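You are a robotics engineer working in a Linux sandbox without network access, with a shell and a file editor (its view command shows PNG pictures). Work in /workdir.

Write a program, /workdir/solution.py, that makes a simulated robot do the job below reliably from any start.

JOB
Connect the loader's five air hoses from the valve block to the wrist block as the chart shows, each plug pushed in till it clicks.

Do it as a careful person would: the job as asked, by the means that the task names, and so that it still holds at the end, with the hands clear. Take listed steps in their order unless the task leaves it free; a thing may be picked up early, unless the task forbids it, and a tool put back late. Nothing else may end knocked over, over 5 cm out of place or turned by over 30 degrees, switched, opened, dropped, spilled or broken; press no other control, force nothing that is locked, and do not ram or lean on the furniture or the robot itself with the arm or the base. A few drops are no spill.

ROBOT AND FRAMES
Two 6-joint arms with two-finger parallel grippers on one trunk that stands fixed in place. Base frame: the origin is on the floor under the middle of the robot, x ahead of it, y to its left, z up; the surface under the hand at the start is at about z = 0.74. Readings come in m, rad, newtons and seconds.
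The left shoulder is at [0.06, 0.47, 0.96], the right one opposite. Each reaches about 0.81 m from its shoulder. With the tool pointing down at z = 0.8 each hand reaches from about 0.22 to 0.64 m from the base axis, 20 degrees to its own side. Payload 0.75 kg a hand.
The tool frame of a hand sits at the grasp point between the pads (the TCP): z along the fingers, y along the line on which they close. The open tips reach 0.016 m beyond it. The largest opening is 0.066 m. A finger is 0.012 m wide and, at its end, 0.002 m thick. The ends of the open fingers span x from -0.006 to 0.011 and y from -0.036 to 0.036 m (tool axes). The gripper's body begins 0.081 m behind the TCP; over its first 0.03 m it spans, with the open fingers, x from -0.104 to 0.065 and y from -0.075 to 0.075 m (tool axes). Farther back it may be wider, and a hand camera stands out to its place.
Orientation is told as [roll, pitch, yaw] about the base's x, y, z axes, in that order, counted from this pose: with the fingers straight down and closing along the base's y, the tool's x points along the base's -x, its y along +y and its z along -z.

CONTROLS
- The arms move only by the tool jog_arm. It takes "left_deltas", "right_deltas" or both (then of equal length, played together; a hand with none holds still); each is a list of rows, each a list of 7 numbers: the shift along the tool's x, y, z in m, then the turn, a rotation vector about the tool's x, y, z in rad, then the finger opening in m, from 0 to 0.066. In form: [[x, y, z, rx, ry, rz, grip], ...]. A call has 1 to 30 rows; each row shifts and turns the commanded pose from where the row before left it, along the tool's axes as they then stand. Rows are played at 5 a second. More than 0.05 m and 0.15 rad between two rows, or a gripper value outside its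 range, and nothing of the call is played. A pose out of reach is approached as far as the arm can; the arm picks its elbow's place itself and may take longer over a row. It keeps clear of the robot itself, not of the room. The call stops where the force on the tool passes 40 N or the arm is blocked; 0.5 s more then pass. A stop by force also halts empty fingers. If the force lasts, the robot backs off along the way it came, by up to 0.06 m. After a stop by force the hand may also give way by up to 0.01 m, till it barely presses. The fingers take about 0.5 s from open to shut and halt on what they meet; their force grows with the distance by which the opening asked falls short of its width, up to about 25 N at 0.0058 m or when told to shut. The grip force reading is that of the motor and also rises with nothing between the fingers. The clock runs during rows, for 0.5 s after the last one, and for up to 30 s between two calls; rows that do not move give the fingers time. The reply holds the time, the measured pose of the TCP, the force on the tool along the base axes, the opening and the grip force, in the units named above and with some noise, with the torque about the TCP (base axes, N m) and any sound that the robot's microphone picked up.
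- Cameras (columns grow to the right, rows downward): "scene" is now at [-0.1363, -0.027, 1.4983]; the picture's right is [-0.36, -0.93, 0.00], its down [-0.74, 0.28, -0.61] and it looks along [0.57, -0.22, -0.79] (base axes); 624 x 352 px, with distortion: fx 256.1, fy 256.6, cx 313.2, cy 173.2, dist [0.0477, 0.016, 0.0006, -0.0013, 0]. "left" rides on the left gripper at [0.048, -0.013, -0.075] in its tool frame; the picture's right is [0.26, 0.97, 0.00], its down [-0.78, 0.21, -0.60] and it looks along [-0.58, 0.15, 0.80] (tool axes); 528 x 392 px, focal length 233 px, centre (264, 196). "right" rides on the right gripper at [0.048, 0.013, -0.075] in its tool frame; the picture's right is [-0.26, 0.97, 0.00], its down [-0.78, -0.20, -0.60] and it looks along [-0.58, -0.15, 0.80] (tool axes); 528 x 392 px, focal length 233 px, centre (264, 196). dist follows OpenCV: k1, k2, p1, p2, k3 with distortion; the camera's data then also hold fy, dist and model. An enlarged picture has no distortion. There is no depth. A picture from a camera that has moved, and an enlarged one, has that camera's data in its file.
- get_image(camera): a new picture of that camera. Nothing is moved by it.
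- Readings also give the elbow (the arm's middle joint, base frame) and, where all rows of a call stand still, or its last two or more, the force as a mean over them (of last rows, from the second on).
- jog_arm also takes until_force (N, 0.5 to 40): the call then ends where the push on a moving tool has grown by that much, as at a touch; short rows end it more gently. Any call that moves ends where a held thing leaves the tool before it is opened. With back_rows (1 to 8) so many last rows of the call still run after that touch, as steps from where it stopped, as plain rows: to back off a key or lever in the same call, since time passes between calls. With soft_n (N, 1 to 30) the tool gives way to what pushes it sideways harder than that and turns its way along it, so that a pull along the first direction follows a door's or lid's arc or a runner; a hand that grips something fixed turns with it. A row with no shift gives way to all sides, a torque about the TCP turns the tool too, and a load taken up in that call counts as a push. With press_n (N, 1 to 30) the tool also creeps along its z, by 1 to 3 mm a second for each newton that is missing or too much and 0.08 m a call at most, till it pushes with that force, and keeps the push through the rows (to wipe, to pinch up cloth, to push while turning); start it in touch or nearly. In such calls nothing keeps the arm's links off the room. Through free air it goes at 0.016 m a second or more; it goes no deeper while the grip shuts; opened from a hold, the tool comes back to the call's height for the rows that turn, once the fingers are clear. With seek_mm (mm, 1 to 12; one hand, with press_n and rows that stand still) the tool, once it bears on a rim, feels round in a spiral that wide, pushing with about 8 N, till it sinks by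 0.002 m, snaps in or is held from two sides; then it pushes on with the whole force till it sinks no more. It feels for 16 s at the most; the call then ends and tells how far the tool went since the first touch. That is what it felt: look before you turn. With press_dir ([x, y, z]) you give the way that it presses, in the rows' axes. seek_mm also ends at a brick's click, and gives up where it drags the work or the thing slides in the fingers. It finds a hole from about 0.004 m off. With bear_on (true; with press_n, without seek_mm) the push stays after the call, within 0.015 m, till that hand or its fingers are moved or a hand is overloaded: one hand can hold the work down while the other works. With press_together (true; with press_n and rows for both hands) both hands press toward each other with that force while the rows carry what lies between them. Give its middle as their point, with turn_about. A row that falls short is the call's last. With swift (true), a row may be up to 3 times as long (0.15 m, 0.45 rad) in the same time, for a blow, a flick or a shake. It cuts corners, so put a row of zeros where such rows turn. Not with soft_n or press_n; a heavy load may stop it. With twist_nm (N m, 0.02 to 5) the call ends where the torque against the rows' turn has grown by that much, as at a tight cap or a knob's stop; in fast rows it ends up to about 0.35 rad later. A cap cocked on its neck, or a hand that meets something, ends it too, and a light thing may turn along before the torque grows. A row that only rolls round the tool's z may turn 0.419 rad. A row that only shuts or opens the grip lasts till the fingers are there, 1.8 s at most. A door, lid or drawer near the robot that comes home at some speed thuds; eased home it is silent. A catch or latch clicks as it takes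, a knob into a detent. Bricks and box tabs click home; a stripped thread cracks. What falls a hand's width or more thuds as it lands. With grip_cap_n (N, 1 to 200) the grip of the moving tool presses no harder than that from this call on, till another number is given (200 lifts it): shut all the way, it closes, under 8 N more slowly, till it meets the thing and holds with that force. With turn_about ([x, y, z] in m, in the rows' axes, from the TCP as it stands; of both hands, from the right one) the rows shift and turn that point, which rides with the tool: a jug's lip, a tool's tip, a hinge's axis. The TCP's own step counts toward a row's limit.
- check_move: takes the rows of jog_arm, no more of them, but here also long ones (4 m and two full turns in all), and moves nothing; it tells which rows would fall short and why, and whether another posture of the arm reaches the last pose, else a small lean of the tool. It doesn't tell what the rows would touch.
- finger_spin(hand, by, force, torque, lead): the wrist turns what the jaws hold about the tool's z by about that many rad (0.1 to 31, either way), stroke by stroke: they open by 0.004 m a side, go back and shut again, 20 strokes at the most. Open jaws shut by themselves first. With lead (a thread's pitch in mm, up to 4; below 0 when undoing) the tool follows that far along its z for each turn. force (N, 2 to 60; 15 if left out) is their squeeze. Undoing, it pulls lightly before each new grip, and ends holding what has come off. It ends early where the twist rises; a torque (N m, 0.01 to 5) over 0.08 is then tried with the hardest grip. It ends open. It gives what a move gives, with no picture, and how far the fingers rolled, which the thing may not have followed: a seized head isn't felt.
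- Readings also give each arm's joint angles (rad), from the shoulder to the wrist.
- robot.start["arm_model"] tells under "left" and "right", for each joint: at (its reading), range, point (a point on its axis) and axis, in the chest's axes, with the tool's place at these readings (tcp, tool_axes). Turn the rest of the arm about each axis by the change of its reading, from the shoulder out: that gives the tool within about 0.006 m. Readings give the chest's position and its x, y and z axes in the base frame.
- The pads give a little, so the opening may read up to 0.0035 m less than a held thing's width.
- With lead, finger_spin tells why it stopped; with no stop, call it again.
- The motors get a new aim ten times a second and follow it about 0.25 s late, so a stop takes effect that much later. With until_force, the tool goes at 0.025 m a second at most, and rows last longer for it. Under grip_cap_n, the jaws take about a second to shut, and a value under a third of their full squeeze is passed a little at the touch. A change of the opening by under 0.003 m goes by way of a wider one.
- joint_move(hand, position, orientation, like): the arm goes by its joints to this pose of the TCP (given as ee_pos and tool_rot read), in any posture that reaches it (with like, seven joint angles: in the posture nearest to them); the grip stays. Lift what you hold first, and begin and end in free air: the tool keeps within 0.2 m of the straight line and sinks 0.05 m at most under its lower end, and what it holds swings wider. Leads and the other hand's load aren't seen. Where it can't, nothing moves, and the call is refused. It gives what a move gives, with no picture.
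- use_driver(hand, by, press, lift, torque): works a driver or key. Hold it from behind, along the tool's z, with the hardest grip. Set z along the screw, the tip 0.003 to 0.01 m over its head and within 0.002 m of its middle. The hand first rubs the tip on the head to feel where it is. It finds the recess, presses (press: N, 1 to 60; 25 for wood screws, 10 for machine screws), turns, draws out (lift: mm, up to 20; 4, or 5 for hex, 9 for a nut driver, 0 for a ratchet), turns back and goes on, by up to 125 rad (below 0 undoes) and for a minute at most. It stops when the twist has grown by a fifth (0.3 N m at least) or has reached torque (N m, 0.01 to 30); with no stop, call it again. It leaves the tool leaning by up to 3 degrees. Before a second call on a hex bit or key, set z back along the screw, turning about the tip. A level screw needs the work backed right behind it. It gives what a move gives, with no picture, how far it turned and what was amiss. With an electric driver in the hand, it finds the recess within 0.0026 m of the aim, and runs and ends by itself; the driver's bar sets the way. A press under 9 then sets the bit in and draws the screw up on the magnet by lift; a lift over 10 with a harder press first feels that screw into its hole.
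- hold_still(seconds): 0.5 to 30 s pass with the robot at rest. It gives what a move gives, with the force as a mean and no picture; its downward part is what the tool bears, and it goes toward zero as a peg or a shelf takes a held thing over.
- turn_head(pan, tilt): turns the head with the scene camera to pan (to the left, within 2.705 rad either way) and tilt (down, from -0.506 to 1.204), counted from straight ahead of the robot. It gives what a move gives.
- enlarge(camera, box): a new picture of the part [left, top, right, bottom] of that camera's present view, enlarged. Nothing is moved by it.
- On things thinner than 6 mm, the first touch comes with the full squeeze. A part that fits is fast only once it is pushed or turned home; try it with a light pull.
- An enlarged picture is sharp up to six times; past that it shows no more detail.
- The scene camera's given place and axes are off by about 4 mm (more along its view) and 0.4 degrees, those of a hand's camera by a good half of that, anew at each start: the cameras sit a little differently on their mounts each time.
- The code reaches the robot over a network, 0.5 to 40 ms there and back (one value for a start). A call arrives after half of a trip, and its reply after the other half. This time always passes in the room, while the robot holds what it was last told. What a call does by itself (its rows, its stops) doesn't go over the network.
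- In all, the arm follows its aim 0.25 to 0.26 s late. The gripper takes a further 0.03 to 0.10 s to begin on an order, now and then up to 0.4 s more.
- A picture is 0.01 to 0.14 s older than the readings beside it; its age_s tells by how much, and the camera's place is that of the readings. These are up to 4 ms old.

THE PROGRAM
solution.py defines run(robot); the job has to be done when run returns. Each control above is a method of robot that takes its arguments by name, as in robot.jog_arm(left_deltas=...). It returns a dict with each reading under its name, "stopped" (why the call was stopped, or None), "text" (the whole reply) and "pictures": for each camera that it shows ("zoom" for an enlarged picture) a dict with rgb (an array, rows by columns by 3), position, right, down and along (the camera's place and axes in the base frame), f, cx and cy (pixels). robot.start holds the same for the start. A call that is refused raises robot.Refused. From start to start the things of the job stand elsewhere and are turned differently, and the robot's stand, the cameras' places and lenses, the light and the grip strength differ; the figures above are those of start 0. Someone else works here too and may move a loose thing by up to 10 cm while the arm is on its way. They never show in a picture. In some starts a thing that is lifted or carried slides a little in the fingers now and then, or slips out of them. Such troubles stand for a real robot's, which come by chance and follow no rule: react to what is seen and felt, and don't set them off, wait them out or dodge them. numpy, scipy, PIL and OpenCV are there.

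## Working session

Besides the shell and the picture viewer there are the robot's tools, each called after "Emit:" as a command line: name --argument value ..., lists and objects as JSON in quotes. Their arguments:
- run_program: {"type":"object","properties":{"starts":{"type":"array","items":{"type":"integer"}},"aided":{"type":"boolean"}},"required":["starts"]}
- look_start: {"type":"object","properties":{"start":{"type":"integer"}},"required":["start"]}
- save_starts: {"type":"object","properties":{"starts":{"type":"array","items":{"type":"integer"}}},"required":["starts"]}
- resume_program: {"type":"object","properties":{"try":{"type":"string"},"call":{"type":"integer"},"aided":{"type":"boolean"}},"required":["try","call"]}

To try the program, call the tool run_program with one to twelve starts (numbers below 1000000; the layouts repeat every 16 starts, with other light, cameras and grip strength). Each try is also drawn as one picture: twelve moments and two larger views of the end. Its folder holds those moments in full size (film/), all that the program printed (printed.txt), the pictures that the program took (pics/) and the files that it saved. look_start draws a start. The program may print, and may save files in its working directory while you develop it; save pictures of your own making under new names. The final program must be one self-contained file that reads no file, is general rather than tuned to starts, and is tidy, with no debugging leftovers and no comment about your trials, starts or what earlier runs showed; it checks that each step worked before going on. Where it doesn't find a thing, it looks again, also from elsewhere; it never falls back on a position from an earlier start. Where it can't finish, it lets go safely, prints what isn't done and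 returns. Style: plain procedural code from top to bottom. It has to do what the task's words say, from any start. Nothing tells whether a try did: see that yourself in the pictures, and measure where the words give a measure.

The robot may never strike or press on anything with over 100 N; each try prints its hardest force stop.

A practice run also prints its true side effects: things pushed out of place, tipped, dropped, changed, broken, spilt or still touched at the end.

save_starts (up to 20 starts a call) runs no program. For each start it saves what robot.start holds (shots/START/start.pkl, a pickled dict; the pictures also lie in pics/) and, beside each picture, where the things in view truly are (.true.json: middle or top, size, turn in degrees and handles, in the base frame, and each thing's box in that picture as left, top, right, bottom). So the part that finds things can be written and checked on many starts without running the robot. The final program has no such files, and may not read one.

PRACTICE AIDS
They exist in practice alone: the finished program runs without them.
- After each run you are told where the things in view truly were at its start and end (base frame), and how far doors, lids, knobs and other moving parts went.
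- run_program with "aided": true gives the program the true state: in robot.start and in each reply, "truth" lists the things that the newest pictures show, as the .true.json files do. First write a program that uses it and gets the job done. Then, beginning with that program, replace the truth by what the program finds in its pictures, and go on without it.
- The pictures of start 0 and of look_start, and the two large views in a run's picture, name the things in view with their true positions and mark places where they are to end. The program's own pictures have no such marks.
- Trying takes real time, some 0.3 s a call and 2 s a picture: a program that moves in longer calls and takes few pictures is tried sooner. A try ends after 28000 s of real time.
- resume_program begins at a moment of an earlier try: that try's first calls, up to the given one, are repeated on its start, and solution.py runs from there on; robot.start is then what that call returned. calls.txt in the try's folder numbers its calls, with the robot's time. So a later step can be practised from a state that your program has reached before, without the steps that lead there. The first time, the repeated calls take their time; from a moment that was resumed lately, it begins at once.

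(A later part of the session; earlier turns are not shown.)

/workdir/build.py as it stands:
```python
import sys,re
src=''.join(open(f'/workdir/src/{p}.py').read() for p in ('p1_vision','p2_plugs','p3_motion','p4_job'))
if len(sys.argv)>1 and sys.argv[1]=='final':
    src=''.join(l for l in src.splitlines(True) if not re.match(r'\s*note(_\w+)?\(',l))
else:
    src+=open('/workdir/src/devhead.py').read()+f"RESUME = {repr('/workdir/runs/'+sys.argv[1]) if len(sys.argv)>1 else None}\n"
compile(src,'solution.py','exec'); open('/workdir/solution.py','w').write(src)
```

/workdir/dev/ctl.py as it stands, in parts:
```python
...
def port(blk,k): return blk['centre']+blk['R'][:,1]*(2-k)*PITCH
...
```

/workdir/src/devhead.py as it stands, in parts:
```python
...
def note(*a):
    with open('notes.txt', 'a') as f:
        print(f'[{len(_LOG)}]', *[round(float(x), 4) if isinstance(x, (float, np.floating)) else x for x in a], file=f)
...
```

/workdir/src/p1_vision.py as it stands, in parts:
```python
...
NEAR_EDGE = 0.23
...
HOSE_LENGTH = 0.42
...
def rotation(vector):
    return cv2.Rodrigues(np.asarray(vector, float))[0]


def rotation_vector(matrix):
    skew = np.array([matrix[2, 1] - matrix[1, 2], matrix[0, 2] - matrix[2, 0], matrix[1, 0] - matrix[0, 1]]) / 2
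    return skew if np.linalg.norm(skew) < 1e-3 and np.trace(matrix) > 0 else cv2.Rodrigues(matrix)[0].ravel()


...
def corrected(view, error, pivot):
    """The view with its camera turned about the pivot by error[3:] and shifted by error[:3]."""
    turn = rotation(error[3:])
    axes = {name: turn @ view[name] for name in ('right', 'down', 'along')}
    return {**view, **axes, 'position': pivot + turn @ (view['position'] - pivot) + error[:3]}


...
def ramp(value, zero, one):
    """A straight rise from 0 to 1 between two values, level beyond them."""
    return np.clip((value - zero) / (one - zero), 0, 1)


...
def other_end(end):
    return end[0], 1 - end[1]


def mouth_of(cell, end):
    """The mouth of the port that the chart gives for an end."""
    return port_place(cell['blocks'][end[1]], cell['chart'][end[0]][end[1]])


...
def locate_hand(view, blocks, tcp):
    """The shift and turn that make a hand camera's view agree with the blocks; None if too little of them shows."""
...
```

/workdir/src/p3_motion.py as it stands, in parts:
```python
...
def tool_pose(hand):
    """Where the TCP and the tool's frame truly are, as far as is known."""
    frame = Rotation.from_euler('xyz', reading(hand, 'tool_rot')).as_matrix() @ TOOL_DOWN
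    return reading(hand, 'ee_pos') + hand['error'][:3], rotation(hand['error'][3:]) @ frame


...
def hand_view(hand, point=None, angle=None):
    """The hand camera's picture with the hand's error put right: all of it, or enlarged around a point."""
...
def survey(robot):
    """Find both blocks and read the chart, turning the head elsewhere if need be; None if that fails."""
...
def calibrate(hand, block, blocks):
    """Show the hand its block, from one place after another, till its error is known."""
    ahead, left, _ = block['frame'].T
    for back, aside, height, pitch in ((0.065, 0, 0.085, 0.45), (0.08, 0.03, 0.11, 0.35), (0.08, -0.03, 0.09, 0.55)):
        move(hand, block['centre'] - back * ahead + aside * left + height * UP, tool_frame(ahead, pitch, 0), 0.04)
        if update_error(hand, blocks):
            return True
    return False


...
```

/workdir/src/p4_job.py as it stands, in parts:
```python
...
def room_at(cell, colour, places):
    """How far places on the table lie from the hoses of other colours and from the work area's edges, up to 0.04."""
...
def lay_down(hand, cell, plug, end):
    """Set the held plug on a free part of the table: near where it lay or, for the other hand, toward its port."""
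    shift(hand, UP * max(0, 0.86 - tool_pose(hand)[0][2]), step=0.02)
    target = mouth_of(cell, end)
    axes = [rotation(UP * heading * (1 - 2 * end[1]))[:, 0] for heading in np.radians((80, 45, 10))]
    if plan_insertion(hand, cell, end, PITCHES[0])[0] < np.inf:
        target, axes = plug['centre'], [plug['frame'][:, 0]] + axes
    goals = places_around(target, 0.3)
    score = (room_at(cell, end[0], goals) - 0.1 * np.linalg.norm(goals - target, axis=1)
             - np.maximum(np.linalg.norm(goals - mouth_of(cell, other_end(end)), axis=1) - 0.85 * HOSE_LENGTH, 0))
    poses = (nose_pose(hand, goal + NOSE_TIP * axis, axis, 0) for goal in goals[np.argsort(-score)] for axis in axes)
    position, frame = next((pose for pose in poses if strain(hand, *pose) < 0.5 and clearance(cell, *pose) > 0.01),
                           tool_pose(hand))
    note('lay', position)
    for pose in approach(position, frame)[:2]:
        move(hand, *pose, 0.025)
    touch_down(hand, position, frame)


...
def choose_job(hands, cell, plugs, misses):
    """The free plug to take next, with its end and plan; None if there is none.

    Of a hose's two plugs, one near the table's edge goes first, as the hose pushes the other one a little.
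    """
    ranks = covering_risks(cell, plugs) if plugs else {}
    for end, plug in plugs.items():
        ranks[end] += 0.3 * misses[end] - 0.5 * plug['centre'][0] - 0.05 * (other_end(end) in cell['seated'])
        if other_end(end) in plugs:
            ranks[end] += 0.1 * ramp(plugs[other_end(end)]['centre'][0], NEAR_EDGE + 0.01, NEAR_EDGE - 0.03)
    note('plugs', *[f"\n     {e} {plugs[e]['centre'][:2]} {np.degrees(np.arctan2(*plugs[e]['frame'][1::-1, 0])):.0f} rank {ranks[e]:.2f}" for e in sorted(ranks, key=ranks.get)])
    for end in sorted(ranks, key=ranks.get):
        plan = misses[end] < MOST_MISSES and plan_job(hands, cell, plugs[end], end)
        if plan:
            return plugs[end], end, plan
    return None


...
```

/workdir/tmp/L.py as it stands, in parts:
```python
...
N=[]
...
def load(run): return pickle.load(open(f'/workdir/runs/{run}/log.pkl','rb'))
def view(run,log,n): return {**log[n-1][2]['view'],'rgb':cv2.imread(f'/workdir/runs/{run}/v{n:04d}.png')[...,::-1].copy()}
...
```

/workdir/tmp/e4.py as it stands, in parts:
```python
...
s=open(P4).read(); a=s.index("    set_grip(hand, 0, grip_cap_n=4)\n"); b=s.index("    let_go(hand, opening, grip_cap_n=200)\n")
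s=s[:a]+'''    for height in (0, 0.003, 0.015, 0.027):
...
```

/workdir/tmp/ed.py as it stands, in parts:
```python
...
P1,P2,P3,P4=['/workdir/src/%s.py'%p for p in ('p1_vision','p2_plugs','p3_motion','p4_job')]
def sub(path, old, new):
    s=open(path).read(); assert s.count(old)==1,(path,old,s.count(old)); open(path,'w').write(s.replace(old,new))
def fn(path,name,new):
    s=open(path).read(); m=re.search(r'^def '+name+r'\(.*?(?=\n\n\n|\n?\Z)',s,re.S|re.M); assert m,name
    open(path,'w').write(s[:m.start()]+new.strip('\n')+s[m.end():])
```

View /workdir/tmp/a.png

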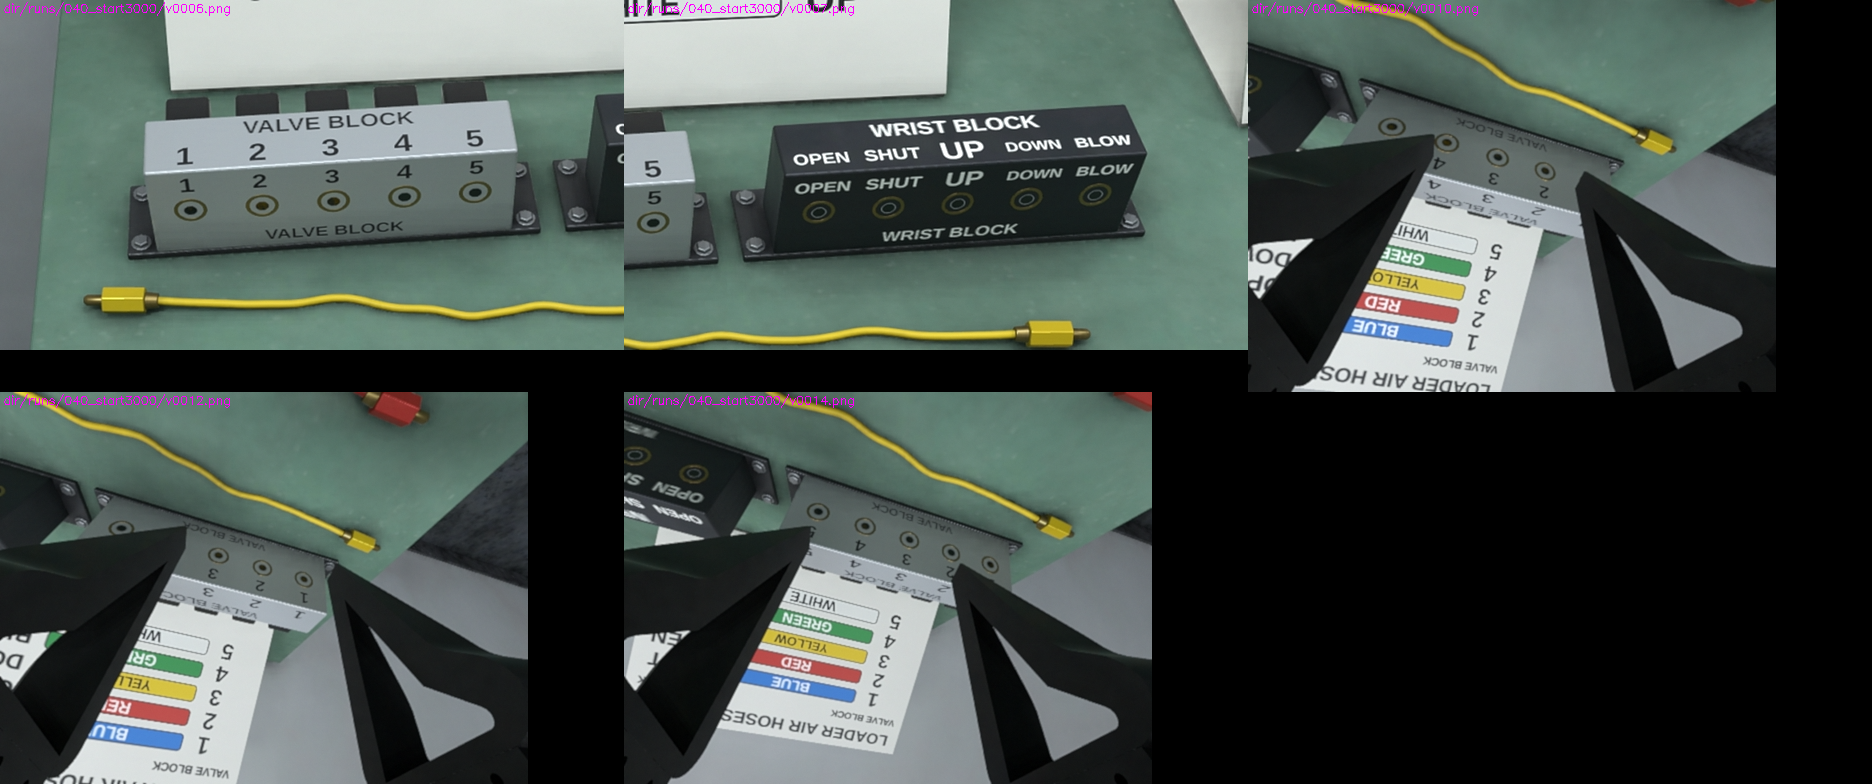

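```bash
cd /workdir/tmp && cat > q5.py <<'E'
from L import *
import itertools,re
class F:
    def __init__(s,run): s.run=run; s.log=load(run); s.n=2
    def nxt(s):
        s.n+=1
        while s.log[s.n-1][0] not in('get_image','enlarge'): s.n+=1
        return view(s.run,s.log,s.n)
    def turn_head(s,**k): pass
    def get_image(s,camera): return {'pictures':{camera:s.nxt()}}
    def enlarge(s,**k): return {'pictures':{'zoom':s.nxt()}}
if __name__=='__main__':
    f=F('040_start3000'); cell=survey(f)
    for k in range(3):
        v=f.nxt(); tcp=np.array(f.log[f.n-2][2]['left_ee_pos'])
        for g in itertools.product((-.02,0,.02),repeat=3):
            e0=np.r_[g,0,0,0]; t=time.time(); N.clear()
            e=locate_hand(corrected(v,e0,tcp),cell['blocks'],tcp+e0[:3])
            if e is not None: print(k,g,(e+e0)[:3]*1e3,np.degrees(e[3:]),N[-1][-1],round(time.time()-t,2))
E
python3 q5.py; python3 - <<'E'
import glob,re,numpy as np
for h in('left','right'):
    E=[]
    for f in glob.glob('/workdir/runs/0[234]*/notes.txt'):
        t=open(f).read(); m=re.search(r'^\[(\d+)\] error '+h+r' \[(.*?)\] \[(.*?)\]',t,re.M)
        if m and int(m.group(1))<20: E.append(np.r_[np.fromstring(m.group(2),sep=' '),np.fromstring(m.group(3),sep=' ')])
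    E=np.array(E); print(h,len(E),'zero',(np.abs(E).sum(1)==0).sum()); print(np.round([E.mean(0),E.std(0),E.min(0),E.max(0)],1))
B=[]
for f in glob.glob('/workdir/runs/0[234]*/notes.txt'):
    m=re.search(r'block \[(.*?)\]',open(f).read())
    if m: B.append(np.fromstring(m.group(1),sep=' ')[0])
print(np.mean(B),np.std(B),min(B),max(B))
E
```

```text
0 (-0.02, -0.02, -0.02) [-19.346  -0.949  -1.934] [-2.755  2.865  1.955] 24 0.36
0 (-0.02, -0.02, 0) [-19.333  -0.933  -1.913] [-2.762  2.879  1.951] 24 0.37
0 (-0.02, 0, -0.02) [-19.341  -0.935  -1.944] [-2.759  2.863  1.95 ] 24 0.35
0 (-0.02, 0, 0) [-19.326  -0.922  -1.916] [-2.763  2.88   1.947] 24 0.36
0 (0, 0, -0.02) [-19.361  -0.94   -1.956] [-2.767  2.854  1.96 ] 24 0.41
0 (0, 0.02, -0.02) [-19.368  -0.945  -1.956] [-2.769  2.853  1.967] 24 0.42
1 (-0.02, -0.02, -0.02) [-19.4    -1.135  -0.711] [-2.637  2.806  2.175] 24 0.38
1 (-0.02, -0.02, 0) [-19.377  -1.125  -0.678] [-2.64   2.823  2.173] 24 0.29
1 (-0.02, 0, -0.02) [-19.4    -1.104  -0.71 ] [-2.643  2.807  2.164] 24 0.31
1 (-0.02, 0, 0) [-19.38   -1.134  -0.686] [-2.635  2.82   2.174] 24 0.38
1 (-0.02, 0.02, -0.02) [-19.373  -1.123  -0.664] [-2.638  2.828  2.17 ] 24 0.29
1 (-0.02, 0.02, 0) [-19.384  -1.131  -0.693] [-2.634  2.816  2.173] 24 0.26
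1 (0, 0, -0.02) [-19.398  -1.18   -0.725] [-2.625  2.802  2.187] 24 0.37
1 (0, 0.02, -0.02) [-19.265  -0.506  -0.24 ] [-2.815  3.008  1.994] 23 0.42
2 (-0.02, -0.02, -0.02) [-19.613   0.337  -3.359] [-2.69   3.057  1.587] 25 0.35
2 (-0.02, -0.02, 0) [-16.184  -2.211  -2.545] [-2.021  4.176  2.562] 27 0.41
2 (-0.02, 0, -0.02) [-15.814  -2.05   -2.467] [-2.04  4.3   2.51] 27 0.38
2 (-0.02, 0, 0) [-15.785  -2.062  -2.413] [-2.036  4.327  2.513] 26 0.37
2 (-0.02, 0.02, -0.02) [-15.871  -2.051  -2.518] [-2.042  4.267  2.509] 27 0.36
2 (-0.02, 0.02, 0) [-16.122  -2.164  -2.581] [-2.024  4.185  2.552] 28 0.39
2 (0, -0.02, -0.02) [-15.857  -2.015  -2.562] [-2.054  4.256  2.496] 27 0.38
2 (0, 0, -0.02) [-15.791  -2.016  -2.495] [-2.047  4.298  2.5  ] 27 0.44
left 66 zero 1
[[ -2.2   1.3  -0.4   0.4   0.2  -0.4]
 [  6.6   5.9   2.7   1.9   1.5   2.9]
 [-19.5 -12.3  -5.9  -2.8  -2.7  -7.2]
 [ 19.2  13.6   6.1   4.1   3.    5.1]]
right 68 zero 0
[[ -1.9   1.6   1.    0.6  -0.2  -1.2]
 [  7.6   7.1   2.5   1.9   1.1   2.1]
 [-21.3 -13.6  -5.2  -2.8  -2.2  -6.8]
 [ 13.4  16.7   6.5   5.1   2.5   2.2]]
0.5132615384615384 0.0055919638027796354 0.499 0.527
```

```bash
cd /workdir && grep -n "== after\|STOP\|stop" runs/040_start3005/notes.txt | cut -c1-200; cat tmp/n.sh
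```

```text
66:[61] == after ('red', 0) seated 64.5
123:[110] == after ('red', 1) seated 113.4
178:[158] == after ('yellow', 1) seated 162.5
231:[205] == after ('white', 1) seated 208.9
292:[260] STOP left stopped in row 1 (left hand): the force on the tool passed its limit at 40 N (the readings are from after the stop); the commanded pose is now the measured one []
293:[261] == after ('white', 0) seated 265.2
317:[287] == after ('yellow', 0) FAILED 290.5
367:[332] == after ('blue', 1) seated 336.6
418:[380] == after ('yellow', 0) seated 386.4
472:[432] == after ('blue', 0) seated 441.6
537:[505] == after ('green', 0) FAILED 497.9
#!/bin/bash
# notes of RUN from call A to call B
awk -v a=$2 -v b=$3 '{ if (match($0,/^\[[0-9]+\]/)) n=substr($0,2,RLENGTH-2)+0; if (n>=a && n<=b) print }' /workdir/runs/$1/notes.txt | sed 's/np.float32//g' | grep -v -E "${4:-locate}" | cut -c1-${5:-150}
```

```bash
cd /workdir && tmp/n.sh 040_start3005 433 600 "locate|check|touch|ports" 170 | head -70; cd tmp; python3 - <<'E'
from L import *
log=load('040_start3005')
print([(i+1,l[1].get('camera')) for i,l in enumerate(log) if i>430 and l[0] in('enlarge','get_image')])
E
```

```text
[438] plugs
[444] plugs 
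     ('green', 0) [0.199 0.21 ] 92 rank -0.03 
     ('green', 1) [ 0.213 -0.254] -88 rank -0.01
[454] plan ('green', 0) left pitch 20.0 roll 24.0 cost 1.7639
[457] close 0.5612 [-0.209  0.931 -0.946] [ 0.791 -4.069 -0.946] [-0.045  0.999 -0.006] [(0.9359822)]
[457] rooms [100. 100. 100. 100. 100. 100. 100.]
[471] plan ('green', 0) left pitch 14.0 roll 32.0 cost 3.2355
[473] close 0.5785 [-4.549  2.678 -3.544] [-2.549 -0.322 -4.491] [-0.031  0.999  0.034] [(0.9273987)]
[479] gripped 0.0143 24.6 [-2.022 -0.233 18.653]
[481] hold 0.5533 [-1.648 -0.14  19.287] [-0.98   0.023  0.196] 0.0143
[481] insert ('green', 0) roll -16.0 0.6767
[481] well 5.8284 19.2868 [14.436 10.957 14.184 12.624 15.076 19.287]
[484] error left [-3.678  4.795  0.87 ] [-0.589 -0.565 -1.244]
[486]   glide -0.03 [-30.14   -1.222  -0.258] [-7.3  5.7  1.2] None
[487] hold 0.5829 [-2.944  0.004 22.47 ] [-0.985  0.012  0.174] 0.0143
[487] ring [0.976 3.424] size 0.0263 arc 72 height 0.6015 rms 0.0843
[487] sight [3.157 0.684 1.215] nose [-25.093  -1.401  -1.185]
[487] well 6.9997 22.4695 [14.436 10.957 14.184 12.624 15.076 19.287]
[488] lay [ 0.284 -0.024  0.769]
[505] == after ('green', 0) FAILED 497.9
[511] plugs
[523] plugs
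[527] plugs
[539] plugs
[543] plugs
[555] plugs
[559] plugs
[571] plugs
[575] plugs
[587] plugs
[(435, 'scene'), (436, 'scene'), (437, 'scene'), (438, 'scene'), (440, 'left'), (443, 'right'), (457, 'left'), (473, 'left'), (481, 'left'), (484, 'left'), (487, 'left'), (508, 'scene'), (509, 'scene'), (510, 'scene'), (511, 'scene'), (513, 'left'), (516, 'right'), (519, 'left'), (522, 'right'), (524, 'scene'), (525, 'scene'), (526, 'scene'), (527, 'scene'), (529, 'left'), (532, 'right'), (535, 'left'), (538, 'right'), (540, 'scene'), (541, 'scene'), (542, 'scene'), (543, 'scene'), (545, 'left'), (548, 'right'), (551, 'left'), (554, 'right'), (556, 'scene'), (557, 'scene'), (558, 'scene'), (559, 'scene'), (561, 'left'), (564, 'right'), (567, 'left'), (570, 'right'), (572, 'scene'), (573, 'scene'), (574, 'scene'), (575, 'scene'), (577, 'left'), (580, 'right'), (583, 'left'), (586, 'right'), (588, 'scene'), (589, 'scene'), (590, 'scene'), (591, 'scene')]
```

```bash
cd /workdir/tmp; python3 L.py 040_start3005 437 440 443 457 473 481 484 487 510 511 513 516; python3 -c "
import cv2
im=cv2.imread('a.png'); cv2.imwrite('as.png',cv2.resize(im,None,fx=0.8,fy=0.8,interpolation=cv2.INTER_AREA))
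from L import *
log=load('040_start3005')
for i in range(478,508):
    l=log[i]
    if l[0]=='jog_arm': print(i+1,np.array(l[2]['left_ee_pos']),l[2]['left_opening'],l[2].get('heard'),l[2]['stopped'])
"
```

```text
479 [0.205 0.201 0.759] 0.0143 None None
480 [0.212 0.198 0.773] 0.0143 None None
482 [0.259 0.167 0.873] 0.0143 None None
483 [0.451 0.037 0.884] 0.0143 None None
485 [0.455 0.035 0.804] 0.0143 None None
486 [0.46  0.036 0.802] 0.0143 None None
488 [0.459 0.038 0.842] 0.0143 None None
489 [ 0.284 -0.036  0.9  ] 0.0143 None None
490 [ 0.278 -0.04   0.827] 0.0143 None None
491 [ 0.278 -0.039  0.819] 0.0143 None None
492 [ 0.277 -0.037  0.811] 0.0143 None None
493 [ 0.278 -0.035  0.802] 0.0143 None None
494 [ 0.28  -0.034  0.794] 0.0143 None None
495 [ 0.283 -0.032  0.787] 0.0143 None None
496 [ 0.283 -0.032  0.779] 0.0143 None None
497 [ 0.283 -0.03   0.776] 0.0143 None None
498 [ 0.283 -0.029  0.772] 0.0143 None None
499 [ 0.283 -0.028  0.767] 0.0143 None None
500 [ 0.286 -0.031  0.767] 0.0143 None None
501 [ 0.286 -0.031  0.766] 0.0143 None None
502 [ 0.286 -0.031  0.766] 0.0143 None None
503 [ 0.286 -0.031  0.766] 0.0143 None None
504 [ 0.287 -0.027  0.759] 0.0264 None None
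505 [ 0.284 -0.023  0.788] 0.0264 None None
506 [ 0.284 -0.025  0.893] 0.0264 None None
507 [0.3   0.432 1.018] 0.0264 None None
```

View /workdir/tmp/as.png

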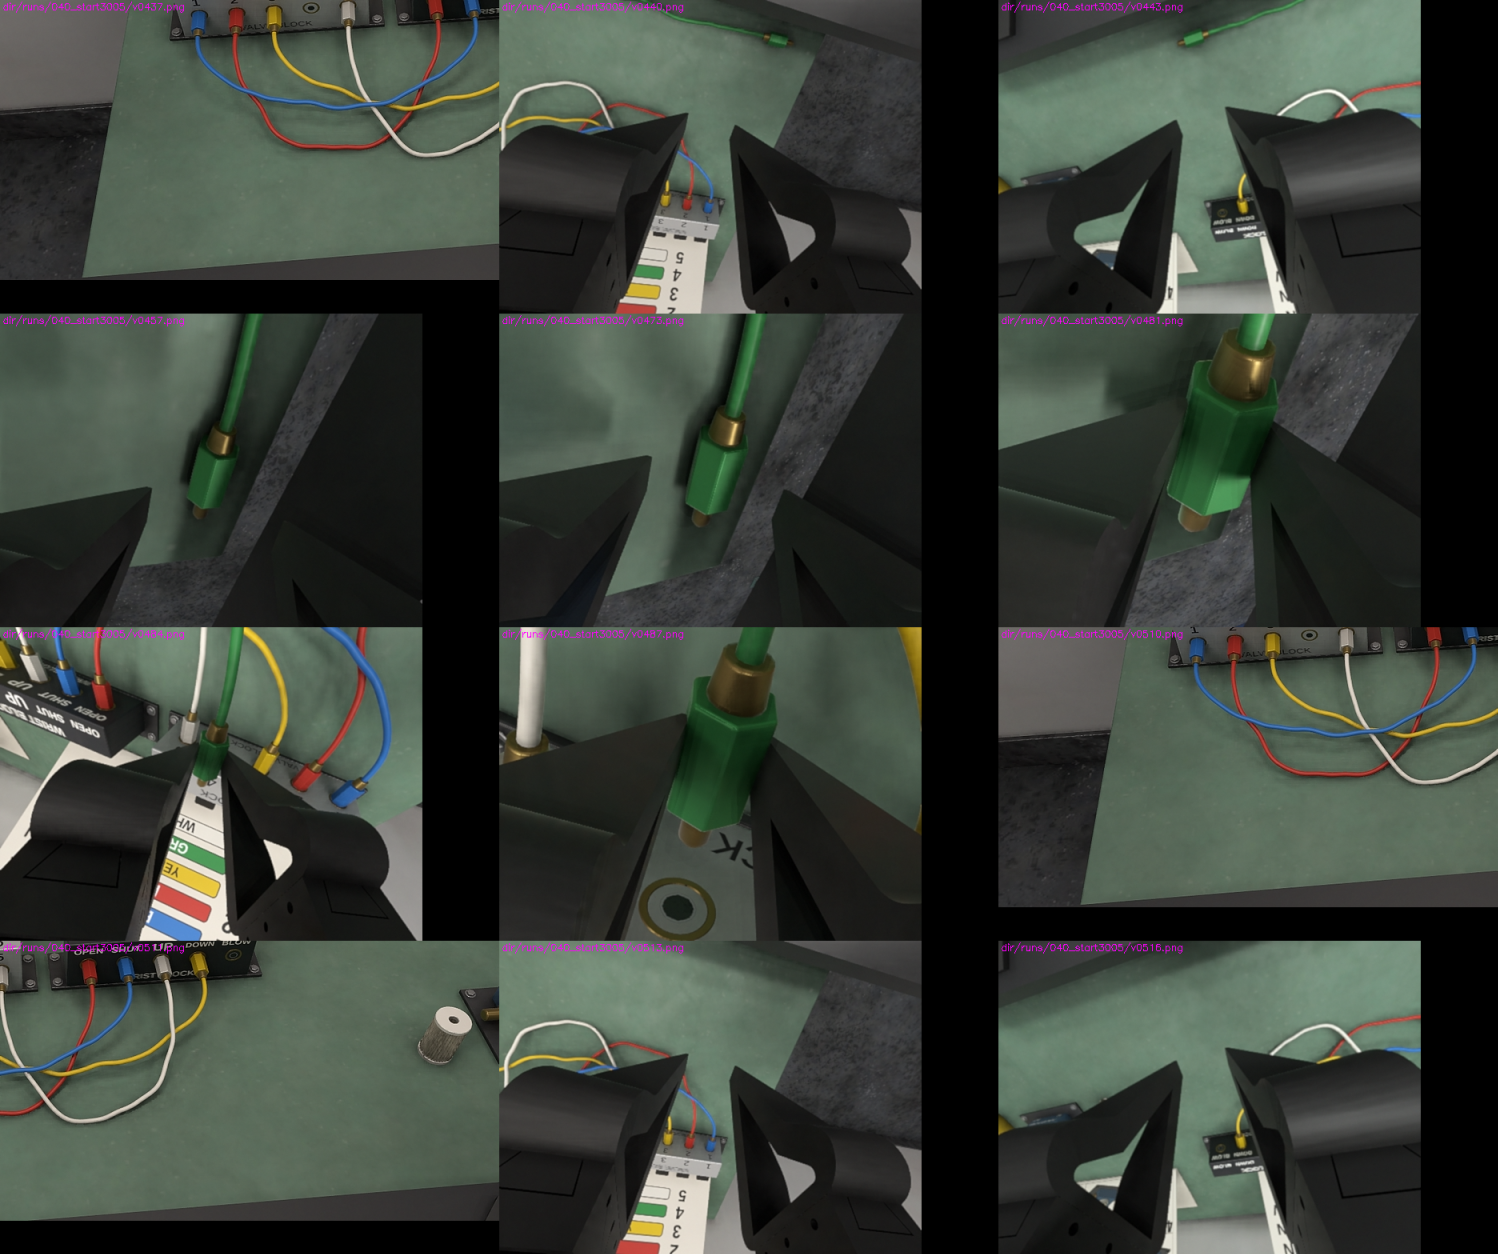

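```bash
cd /workdir/tmp; cat > q6.py <<'E'
import re,glob,numpy as np
chart={'blue':(0,1),'red':(1,0),'yellow':(2,3),'green':(3,4),'white':(4,2)}
rows=[]
for f in sorted(glob.glob('/workdir/runs/03[12]_*/notes.txt')+glob.glob('/workdir/runs/02[45]_*/notes.txt')+glob.glob('/workdir/runs/04*/notes.txt')):
    t=open(f).read()
    bl=[np.fromstring(m,sep=' ') for m in re.findall(r'\] block \[(.*?)\]',t)][:2]
    ev=[]
    for m in re.finditer(r"\] plugs((?: *\n     \(.*)*)|== after \('(\w+)', (\d)\) (\w+)",t):
        if m.group(2): ev.append((m.group(2),int(m.group(3)),m.group(4)))
        else: ev.append({(c,int(s)):np.fromstring(p,sep=' ') for c,s,p in re.findall(r"\('(\w+)', (\d)\) \[(.*?)\]",m.group(1))})
    for k,e in enumerate(ev):
        if isinstance(e,tuple) and e[2]=='seated' and isinstance(ev[k-1],dict):
            o=(e[0],1-e[1])
            if o not in ev[k-1]: continue
            nxt=next((d[o] for d in ev[k+1:] if isinstance(d,dict) and o in d),None)
            if nxt is None: continue
            mouth=bl[e[1]][:2]+[0,(2-chart[e[0]][e[1]])*0.044]
            rows.append((np.linalg.norm(mouth-ev[k-1][o]),ev[k-1][o][0],nxt[0],np.linalg.norm(mouth-nxt),f.split('/')[-2],e[0],e[1],ev[k-1][e[:2]][0]))
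rows.sort()
A=np.array([r[:4] for r in rows])
for lo,hi in zip([0,.3,.35,.38,.41,.44,.47,.5,.55],[.3,.35,.38,.41,.44,.47,.5,.55,1]):
    a=A[(A[:,0]>=lo)&(A[:,0]<hi)&(A[:,1]<0.33)]
    if len(a): print(lo,hi,len(a),'dx min/med/max',np.round(np.percentile(a[:,2]-a[:,1],[0,50,100]),3),'span after',np.round(np.median(a[:,3]),3))
for r in rows:
    if r[1]<0.245 or r[2]<0.235: print('span %.3f x %.3f -> %.3f'%r[:3],*r[4:])
E
python3 q6.py
```

```text
0.3 0.35 11 dx min/med/max [-0.009 -0.002  0.006] span after 0.369
0.35 0.38 15 dx min/med/max [-0.039 -0.001  0.002] span after 0.395
0.38 0.41 21 dx min/med/max [-0.022  0.     0.002] span after 0.403
0.41 0.44 25 dx min/med/max [-0.012 -0.001  0.006] span after 0.417
0.44 0.47 15 dx min/med/max [-0.017  0.001  0.007] span after 0.426
0.47 0.5 17 dx min/med/max [-0.014  0.005  0.046] span after 0.428
0.5 0.55 13 dx min/med/max [-0.005  0.003  0.017] span after 0.418
0.55 1 4 dx min/med/max [0.    0.016 0.02 ] span after 0.42
span 0.402 x 0.242 -> 0.233 040_start3003 green 0 0.237
span 0.418 x 0.203 -> 0.192 031_start29 green 0 0.193
span 0.420 x 0.210 -> 0.198 032_start109 green 0 0.204
span 0.428 x 0.226 -> 0.225 024_start12 blue 1 0.267
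span 0.435 x 0.235 -> 0.228 040_start3009 green 0 0.217
span 0.452 x 0.238 -> 0.223 032_start105 blue 1 0.26
span 0.454 x 0.243 -> 0.226 025_start25 blue 1 0.261
span 0.454 x 0.224 -> 0.228 040_start3002 green 1 0.35
span 0.455 x 0.228 -> 0.235 032_start106 green 1 0.355
span 0.458 x 0.228 -> 0.233 024_start10 green 1 0.35
span 0.459 x 0.233 -> 0.238 031_start26 green 1 0.362
span 0.464 x 0.243 -> 0.248 040_start3011 blue 1 0.281
span 0.469 x 0.236 -> 0.240 025_start19 blue 1 0.273
span 0.471 x 0.227 -> 0.233 032_start101 green 1 0.302
span 0.471 x 0.217 -> 0.222 025_start20 blue 1 0.266
span 0.474 x 0.221 -> 0.228 025_start21 green 1 0.295
span 0.478 x 0.228 -> 0.219 032_start104 green 0 0.226
span 0.491 x 0.226 -> 0.238 025_start22 blue 0 0.272
span 0.492 x 0.192 -> 0.207 040_start3008 blue 1 0.281
span 0.495 x 0.232 -> 0.231 031_start40 green 1 0.231
span 0.534 x 0.231 -> 0.245 040_start3007 green 1 0.219
span 0.538 x 0.224 -> 0.241 032_start102 green 1 0.192
span 0.552 x 0.241 -> 0.260 025_start27 green 1 0.244
span 0.567 x 0.236 -> 0.256 031_start31 green 1 0.281
```

```bash
cd /workdir; grep -H "STOP\|FAILED" runs/040_*/notes.txt | sed 's/runs.040_start//; s/.notes.txt//' | cut -c1-170; tmp/n.sh 040_start3005 240 287 "locate|check|ports|ring|well|rank" 140 | grep -v "glide -0.0[0-9][0-9]" | head -50
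```

```text
3001:[313] STOP right stopped in row 6 (right hand): the held thing left the tool; the commanded pose is now the measured one []
3001:[315] == after ('blue', 1) FAILED 323.4
3004:[260] == after ('white', 1) FAILED 268.5
3005:[260] STOP left stopped in row 1 (left hand): the force on the tool passed its limit at 40 N (the readings are from after the stop); the commanded pose is now the me
3005:[287] == after ('yellow', 0) FAILED 290.5
3005:[505] == after ('green', 0) FAILED 497.9
3006:[320] == after ('blue', 0) FAILED 339.7
3007:[82] STOP left stopped in row 5 (left hand): the held thing left the tool; the commanded pose is now the measured one []
3007:[84] == after ('yellow', 0) FAILED 89.1
3008:[511] == after ('blue', 0) FAILED 514.8
3009:[518] == after ('green', 1) FAILED 523.6
3010:[460] == after ('green', 1) FAILED 449.9
3011:[37] == after ('red', 1) FAILED 40.0
3011:[165] == after ('yellow', 1) FAILED 177.4
[240] error left [ 0.307  7.405 -0.709] [ 0.378  1.202 -1.249]
[242]   glide -0.03 [-33.814   0.113  -0.989] [-4.8  7.4  1.7] None
[243] hold 0.592 [ 2.83  -0.552 11.266] [-0.897  0.008  0.442] 0.0162
[243] sight [1.229 0.972 0.301] nose [-32.037   0.961  -0.733]
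[247] hold 0.6099 [ 2.747 -0.616 11.264] [-0.9    0.008  0.436] 0.0162
[247] sight [ 0.027 -0.3   -0.068] nose [-11.446  -0.492   0.392]
[251]   glide 0.001 [ 0.716 -0.904  0.597] [-5.3  6.7  1.6] None
[252]   glide 0.004 [ 2.799  0.036 -0.121] [-7.9  9.5  2.3] None
[253]   glide 0.006 [ 4.155  0.234 -0.444] [-10.4  10.8   3.8] None
[254]   push 2 [ 6.331  0.322 -0.279] [-9.4  7.9  3.2] 0.0162 None
[255]   push 4 [ 8.459  0.184 -0.63 ] [-9.2  6.1  3.3] 0.0162 None
[256]   push 6 [ 9.552  0.14  -0.737] [-18.6  13.2   4.8] 0.0162 None
[257] HEARD snap
[257]   push 8 [13.704  0.01  -0.899] [-19.2  12.    3. ] 0.0162 snap
[258]   push 10 [14.425  0.246 -1.324] [-23.5  15.1   4.8] 0.0162 None
[259]   eased [14.901  0.109 -1.634] [-17.1  17.5   7.4]
[260] STOP left stopped in row 1 (left hand): the force on the tool passed its limit at 40 N (the readings are from after the stop); the com
[261] == after ('white', 0) seated 265.2
[267] plugs 
[268] plan ('yellow', 0) left pitch 26.0 roll 0.0 cost 0.0
[271] close 0.5306 [ 2.622  8.856 -0.355] [-0.378 -3.144 -0.355] [0.058 0.998 0.002] [(0.9547907)]
[271] rooms [34.327 42.731 26.407 60.748 21.583 68.247 16.81 ]
[272] plan ('yellow', 0) left pitch 26.0 roll 0.0 cost 0.0
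[274] close 0.5612 [-0.977 -0.477 -0.157] [-0.977 -2.477 -0.511] [ 0.06   0.998 -0.005] [(0.89285725)]
[275]   touch [  1.327   1.93  -16.359] [ 1.3 -2.6  0.7]
[276]   touch [  0.672  -0.223 -11.923] [ 0.6 -1.8  2.5]
[277]   touch [-0.192 -1.606 -9.165] [-0.1 -1.3  0.8]
[278]   touch [-0.309 -0.724 -6.327] [ 0.3 -2.2  1.3]
[279]   touch [-0.068 -0.547 -2.884] [ 0.5 -1.9  2.7]
[280]   touch [-0.025 -0.082 -0.346] [ 1.  -2.9  4.3]
[281]   touch [ 0.014 -0.182 -0.254] [-0.4 -3.6  8.3]
[282] gripped 0.0163 25.0 [-2.348  0.737 14.143]
[284] hold 0.5701 [-2.44  -0.585 14.184] [-0.908  0.023  0.419] 0.0163
[284] insert ('yellow', 0) roll 0.0 0.0
[287] == after ('yellow', 0) FAILED 290.5
```

```bash
cd /workdir/tmp && grep -n "def locate_hand" -A24 ../src/p1_vision.py && grep -n "def update_error" -A12 ../src/p3_motion.py && grep -n "^from\|^import" ../src/*.py; cat ed.py; grep -rn "locate_hand" --include=*.py .. -l | grep -v "runs/\|bak" | head
```

```text
266:def locate_hand(view, blocks, tcp):
267-    """The shift and turn that make a hand camera's view agree with the blocks; None if too little of them shows."""
268-    error = np.zeros(6)
269-    for reach in (40, 12, 5):
270-        pairs = [pair for block in blocks for pair in match_patches(corrected(view, error, tcp), block, reach)]
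271-        if len(pairs) < 6:
272-            return None
273-        points, pixels = map(np.array, zip(*pairs))
274-        weights = np.linalg.norm(points - view['position'], axis=1)[:, None] / view['f'] / 0.0003
275-
276-        def misfit(trial):
277-            misses = (project(corrected(view, trial, tcp), points) - pixels) * weights
278-            return np.r_[misses.ravel(), trial / np.repeat([0.01, 0.06], 3)]
279-
280-        for scale in (10, 3, 1) if reach > 10 else (1,):
281-            error = least_squares(misfit, error, loss='cauchy', f_scale=scale, x_scale=np.repeat([0.001, 0.01], 3)).x
282-    agreeing = np.sum(np.hypot(*misfit(error)[:-6].reshape(-1, 2).T) < 3)
283-    note('locate', error[:3] * 1e3, np.degrees(error[3:]), agreeing)
284-    return error if agreeing >= 9 else None
285-
286-
287-# ---------------------------------------------------------------- the chart
288-
289-def lettering(image):
290-    """The shape of the word or digit in a picture, light or dark, as a unit vector."""
167:def update_error(hand, blocks):
168-    """Measure the hand's error anew against the blocks; False if they didn't show well enough."""
169-    change = locate_hand(hand_view(hand), blocks, tool_pose(hand)[0])
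170-    if change is not None:
171-        turn = rotation_vector(rotation(change[3:]) @ rotation(hand['error'][3:]))
172-        hand['error'] = np.r_[hand['error'][:3] + change[:3], turn]
173-        hand['errors'].append(hand['error'].copy())
174-    note('error', hand['name'], hand['error'][:3] * 1e3, np.degrees(hand['error'][3:]))
175-    return change is not None
176-
177-
178-def survey(robot):
179-    """Find both blocks and read the chart, turning the head elsewhere if need be; None if that fails."""
../src/devhead.py:4:import pickle as _pickle, time as _time, traceback as _tb
../src/p1_vision.py:6:from collections import Counter
../src/p1_vision.py:7:from itertools import combinations
../src/p1_vision.py:9:import cv2
../src/p1_vision.py:10:import numpy as np
../src/p1_vision.py:11:from scipy.optimize import least_squares, linear_sum_assignment
../src/p1_vision.py:12:from scipy.spatial.transform import Rotation
import re
P1,P2,P3,P4=['/workdir/src/%s.py'%p for p in ('p1_vision','p2_plugs','p3_motion','p4_job')]
def sub(path, old, new):
    s=open(path).read(); assert s.count(old)==1,(path,old,s.count(old)); open(path,'w').write(s.replace(old,new))
def fn(path,name,new):
    s=open(path).read(); m=re.search(r'^def '+name+r'\(.*?(?=\n\n\n|\n?\Z)',s,re.S|re.M); assert m,name
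    open(path,'w').write(s[:m.start()]+new.strip('\n')+s[m.end():])
../src/p1_vision.py
../src/p3_motion.py
../solution.py
../tmp/q5.py
../tmp/final_v2.py
../tmp/final_v1.py
../tmp/q3.py
../tmp/t4.py
../tmp/q2.py
../tmp/t6.py
```

```bash
cd /workdir/tmp && python3 - <<'E'
from ed import *
sub(P1,"from itertools import combinations","from itertools import combinations, product")
sub(P1,'''def locate_hand(view, blocks, tcp):
    """The shift and turn that make a hand camera's view agree with the blocks; None if too little of them shows."""
    error = np.zeros(6)
''','''def locate_hand(view, blocks, tcp, guess):
    """The shift and turn that make a hand camera's view agree with the blocks, and how many patches then agree."""
    error = np.r_[guess, np.zeros(3)]
''')
sub(P1,"""        if len(pairs) < 6:
            return None
        points, pixels = map""","""        if len(pairs) < 6:
            return error, 0
        points, pixels = map""")
sub(P1,"    return error if agreeing >= 9 else None","    return error, agreeing")
fn(P3,'update_error','''
def update_error(hand, blocks, guesses=((0, 0, 0),), needed=9):
    """Measure the hand's error anew against the blocks; False if they didn't show well enough."""
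    view, tcp = hand_view(hand), tool_pose(hand)[0]
    change, agreeing = max((locate_hand(view, blocks, tcp, guess) for guess in guesses), key=lambda fit: fit[1])
    if agreeing >= needed:
        turn = rotation_vector(rotation(change[3:]) @ rotation(hand['error'][3:]))
        hand['error'] = np.r_[hand['error'][:3] + change[:3], turn]
        hand['errors'].append(hand['error'].copy())
    note('error', hand['name'], hand['error'][:3] * 1e3, np.degrees(hand['error'][3:]), agreeing)
    return agreeing >= needed
''')
sub(P3,"        if update_error(hand, blocks):","        if update_error(hand, blocks, product((0, -0.02, 0.02), repeat=3), needed=14):")
sub(P4,'''    score = (room_at(cell, end[0], goals) - 0.1 * np.linalg.norm(goals - target, axis=1)
             - np.maximum(np.linalg.norm(goals - mouth_of(cell, other_end(end)), axis=1) - 0.85 * HOSE_LENGTH, 0))
''','''    score = room_at(cell, end[0], goals) - 0.1 * np.linalg.norm(goals - target, axis=1)
    if other_end(end) in cell['seated']:
        score -= np.maximum(np.linalg.norm(goals - mouth_of(cell, other_end(end)), axis=1) - 0.85 * HOSE_LENGTH, 0)
    else:
        score -= 0.3 * np.maximum((plug['centre'] - goals) @ plug['frame'][:, 0], 0)
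''')
sub(P4,'''    """Set the held plug on a free part of the table: near where it lay or, for the other hand, toward its port."""
''','''    """Set the held plug on a free part of the table: near where it lay or, for the other hand, toward its port.

    A hose whose other end is seated isn't stretched; one whose other end lies free isn't pushed.
    """
''')
sub(P4,'''    Of a hose's two plugs, one near the table's edge goes first, as the hose pushes the other one a little.
''','''    A hose that goes slack on the way to a port pushes its other plug a little, which matters near the table's edge.
''')
sub(P4,'''            ranks[end] += 0.1 * ramp(plugs[other_end(end)]['centre'][0], NEAR_EDGE + 0.01, NEAR_EDGE - 0.03)
''','''            other = plugs[other_end(end)]['centre']
            slack = ramp(np.linalg.norm(other - mouth_of(cell, end)) - HOSE_LENGTH, 0.1, 0.04)
            ranks[end] += 0.15 * slack * ramp(other[0], NEAR_EDGE + 0.01, NEAR_EDGE - 0.03)
''')
E
nproc; cat > q7.py <<'E'
from q5 import *
import multiprocessing as mp,os
def job(run):
    cv2.setNumThreads(1)
    rng=np.random.default_rng(abs(hash(run))%1000); out=[]
    try: f=F(run); N.clear(); cell=survey(f)
    except Exception as e: return [(run,'skip',repr(e)[:40])]
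    marg=(f.n,min(n[3].min() for n in N if n[0]=='block'))
    for side in (0,1):
        v=f.nxt(); name=f.log[f.n-1][1]['camera']
        if name=='scene': break
        tcp=np.array(f.log[f.n-2][2][name+'_ee_pos'])
        G=list(product((0,-.02,.02),repeat=3))
        e0,a0=max((locate_hand(v,cell['blocks'],tcp,g) for g in G),key=lambda x:x[1])
        vt=corrected(v,e0,tcp); tt=tcp+e0[:3]
        inj=np.r_[rng.uniform(-1,1,3)*[.03,.03,.015],rng.uniform(-1,1,3)*.1]
        vb=corrected(vt,inj,tt); tb=tt+inj[:3]
        fits=[locate_hand(vb,cell['blocks'],tb,g) for g in G]
        good=[a for e,a in fits if np.linalg.norm(e[:3]+inj[:3])<.003]; bad=[a for e,a in fits if np.linalg.norm(e[:3]+inj[:3])>=.008]
        e,a=max(fits,key=lambda x:x[1])
        out.append((run,name,a0,len(good),max(good,default=0),max(bad,default=0),np.linalg.norm(e[:3]+inj[:3])*1e3,marg))
    return out
if __name__=='__main__':
    runs=[os.path.basename(d) for d in sorted(glob.glob('/workdir/runs/04*')+glob.glob('/workdir/runs/03[12]*'))]
    R=[r for o in mp.Pool(os.cpu_count()).map(job,runs) for r in o]
    print([r for r in R if r[1]=='skip']); R=[r for r in R if r[1]!='skip']
    A=np.array([r[2:7] for r in R]); print(len(A)); print(np.percentile(A,[0,10,50,90,100],axis=0))
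    for r in R:
        if r[4]<18 or r[5]>=12 or r[6]>2.5: print(r)
    print(Counter(r[7][0] for r in R),min(r[7][1] for r in R))
E
OMP_NUM_THREADS=1 timeout 570 python3 q7.py
```

```text
2
[]
64
[[21.     1.    21.     0.     0.006]
 [23.     3.    23.     0.     0.019]
 [26.     7.    26.     0.     0.04 ]
 [28.    10.    28.     8.     0.093]
 [29.    12.    29.     8.     2.543]]
('032_start110', 'left', np.int64(27), 10, np.int64(27), 0, np.float64(2.543432558792934), (8, np.float64(0.9232951338028661)))
Counter({8: 64}) 0.9058874351647859
```

```bash
cd /workdir && python3 build.py
```

```text
(no output)
```

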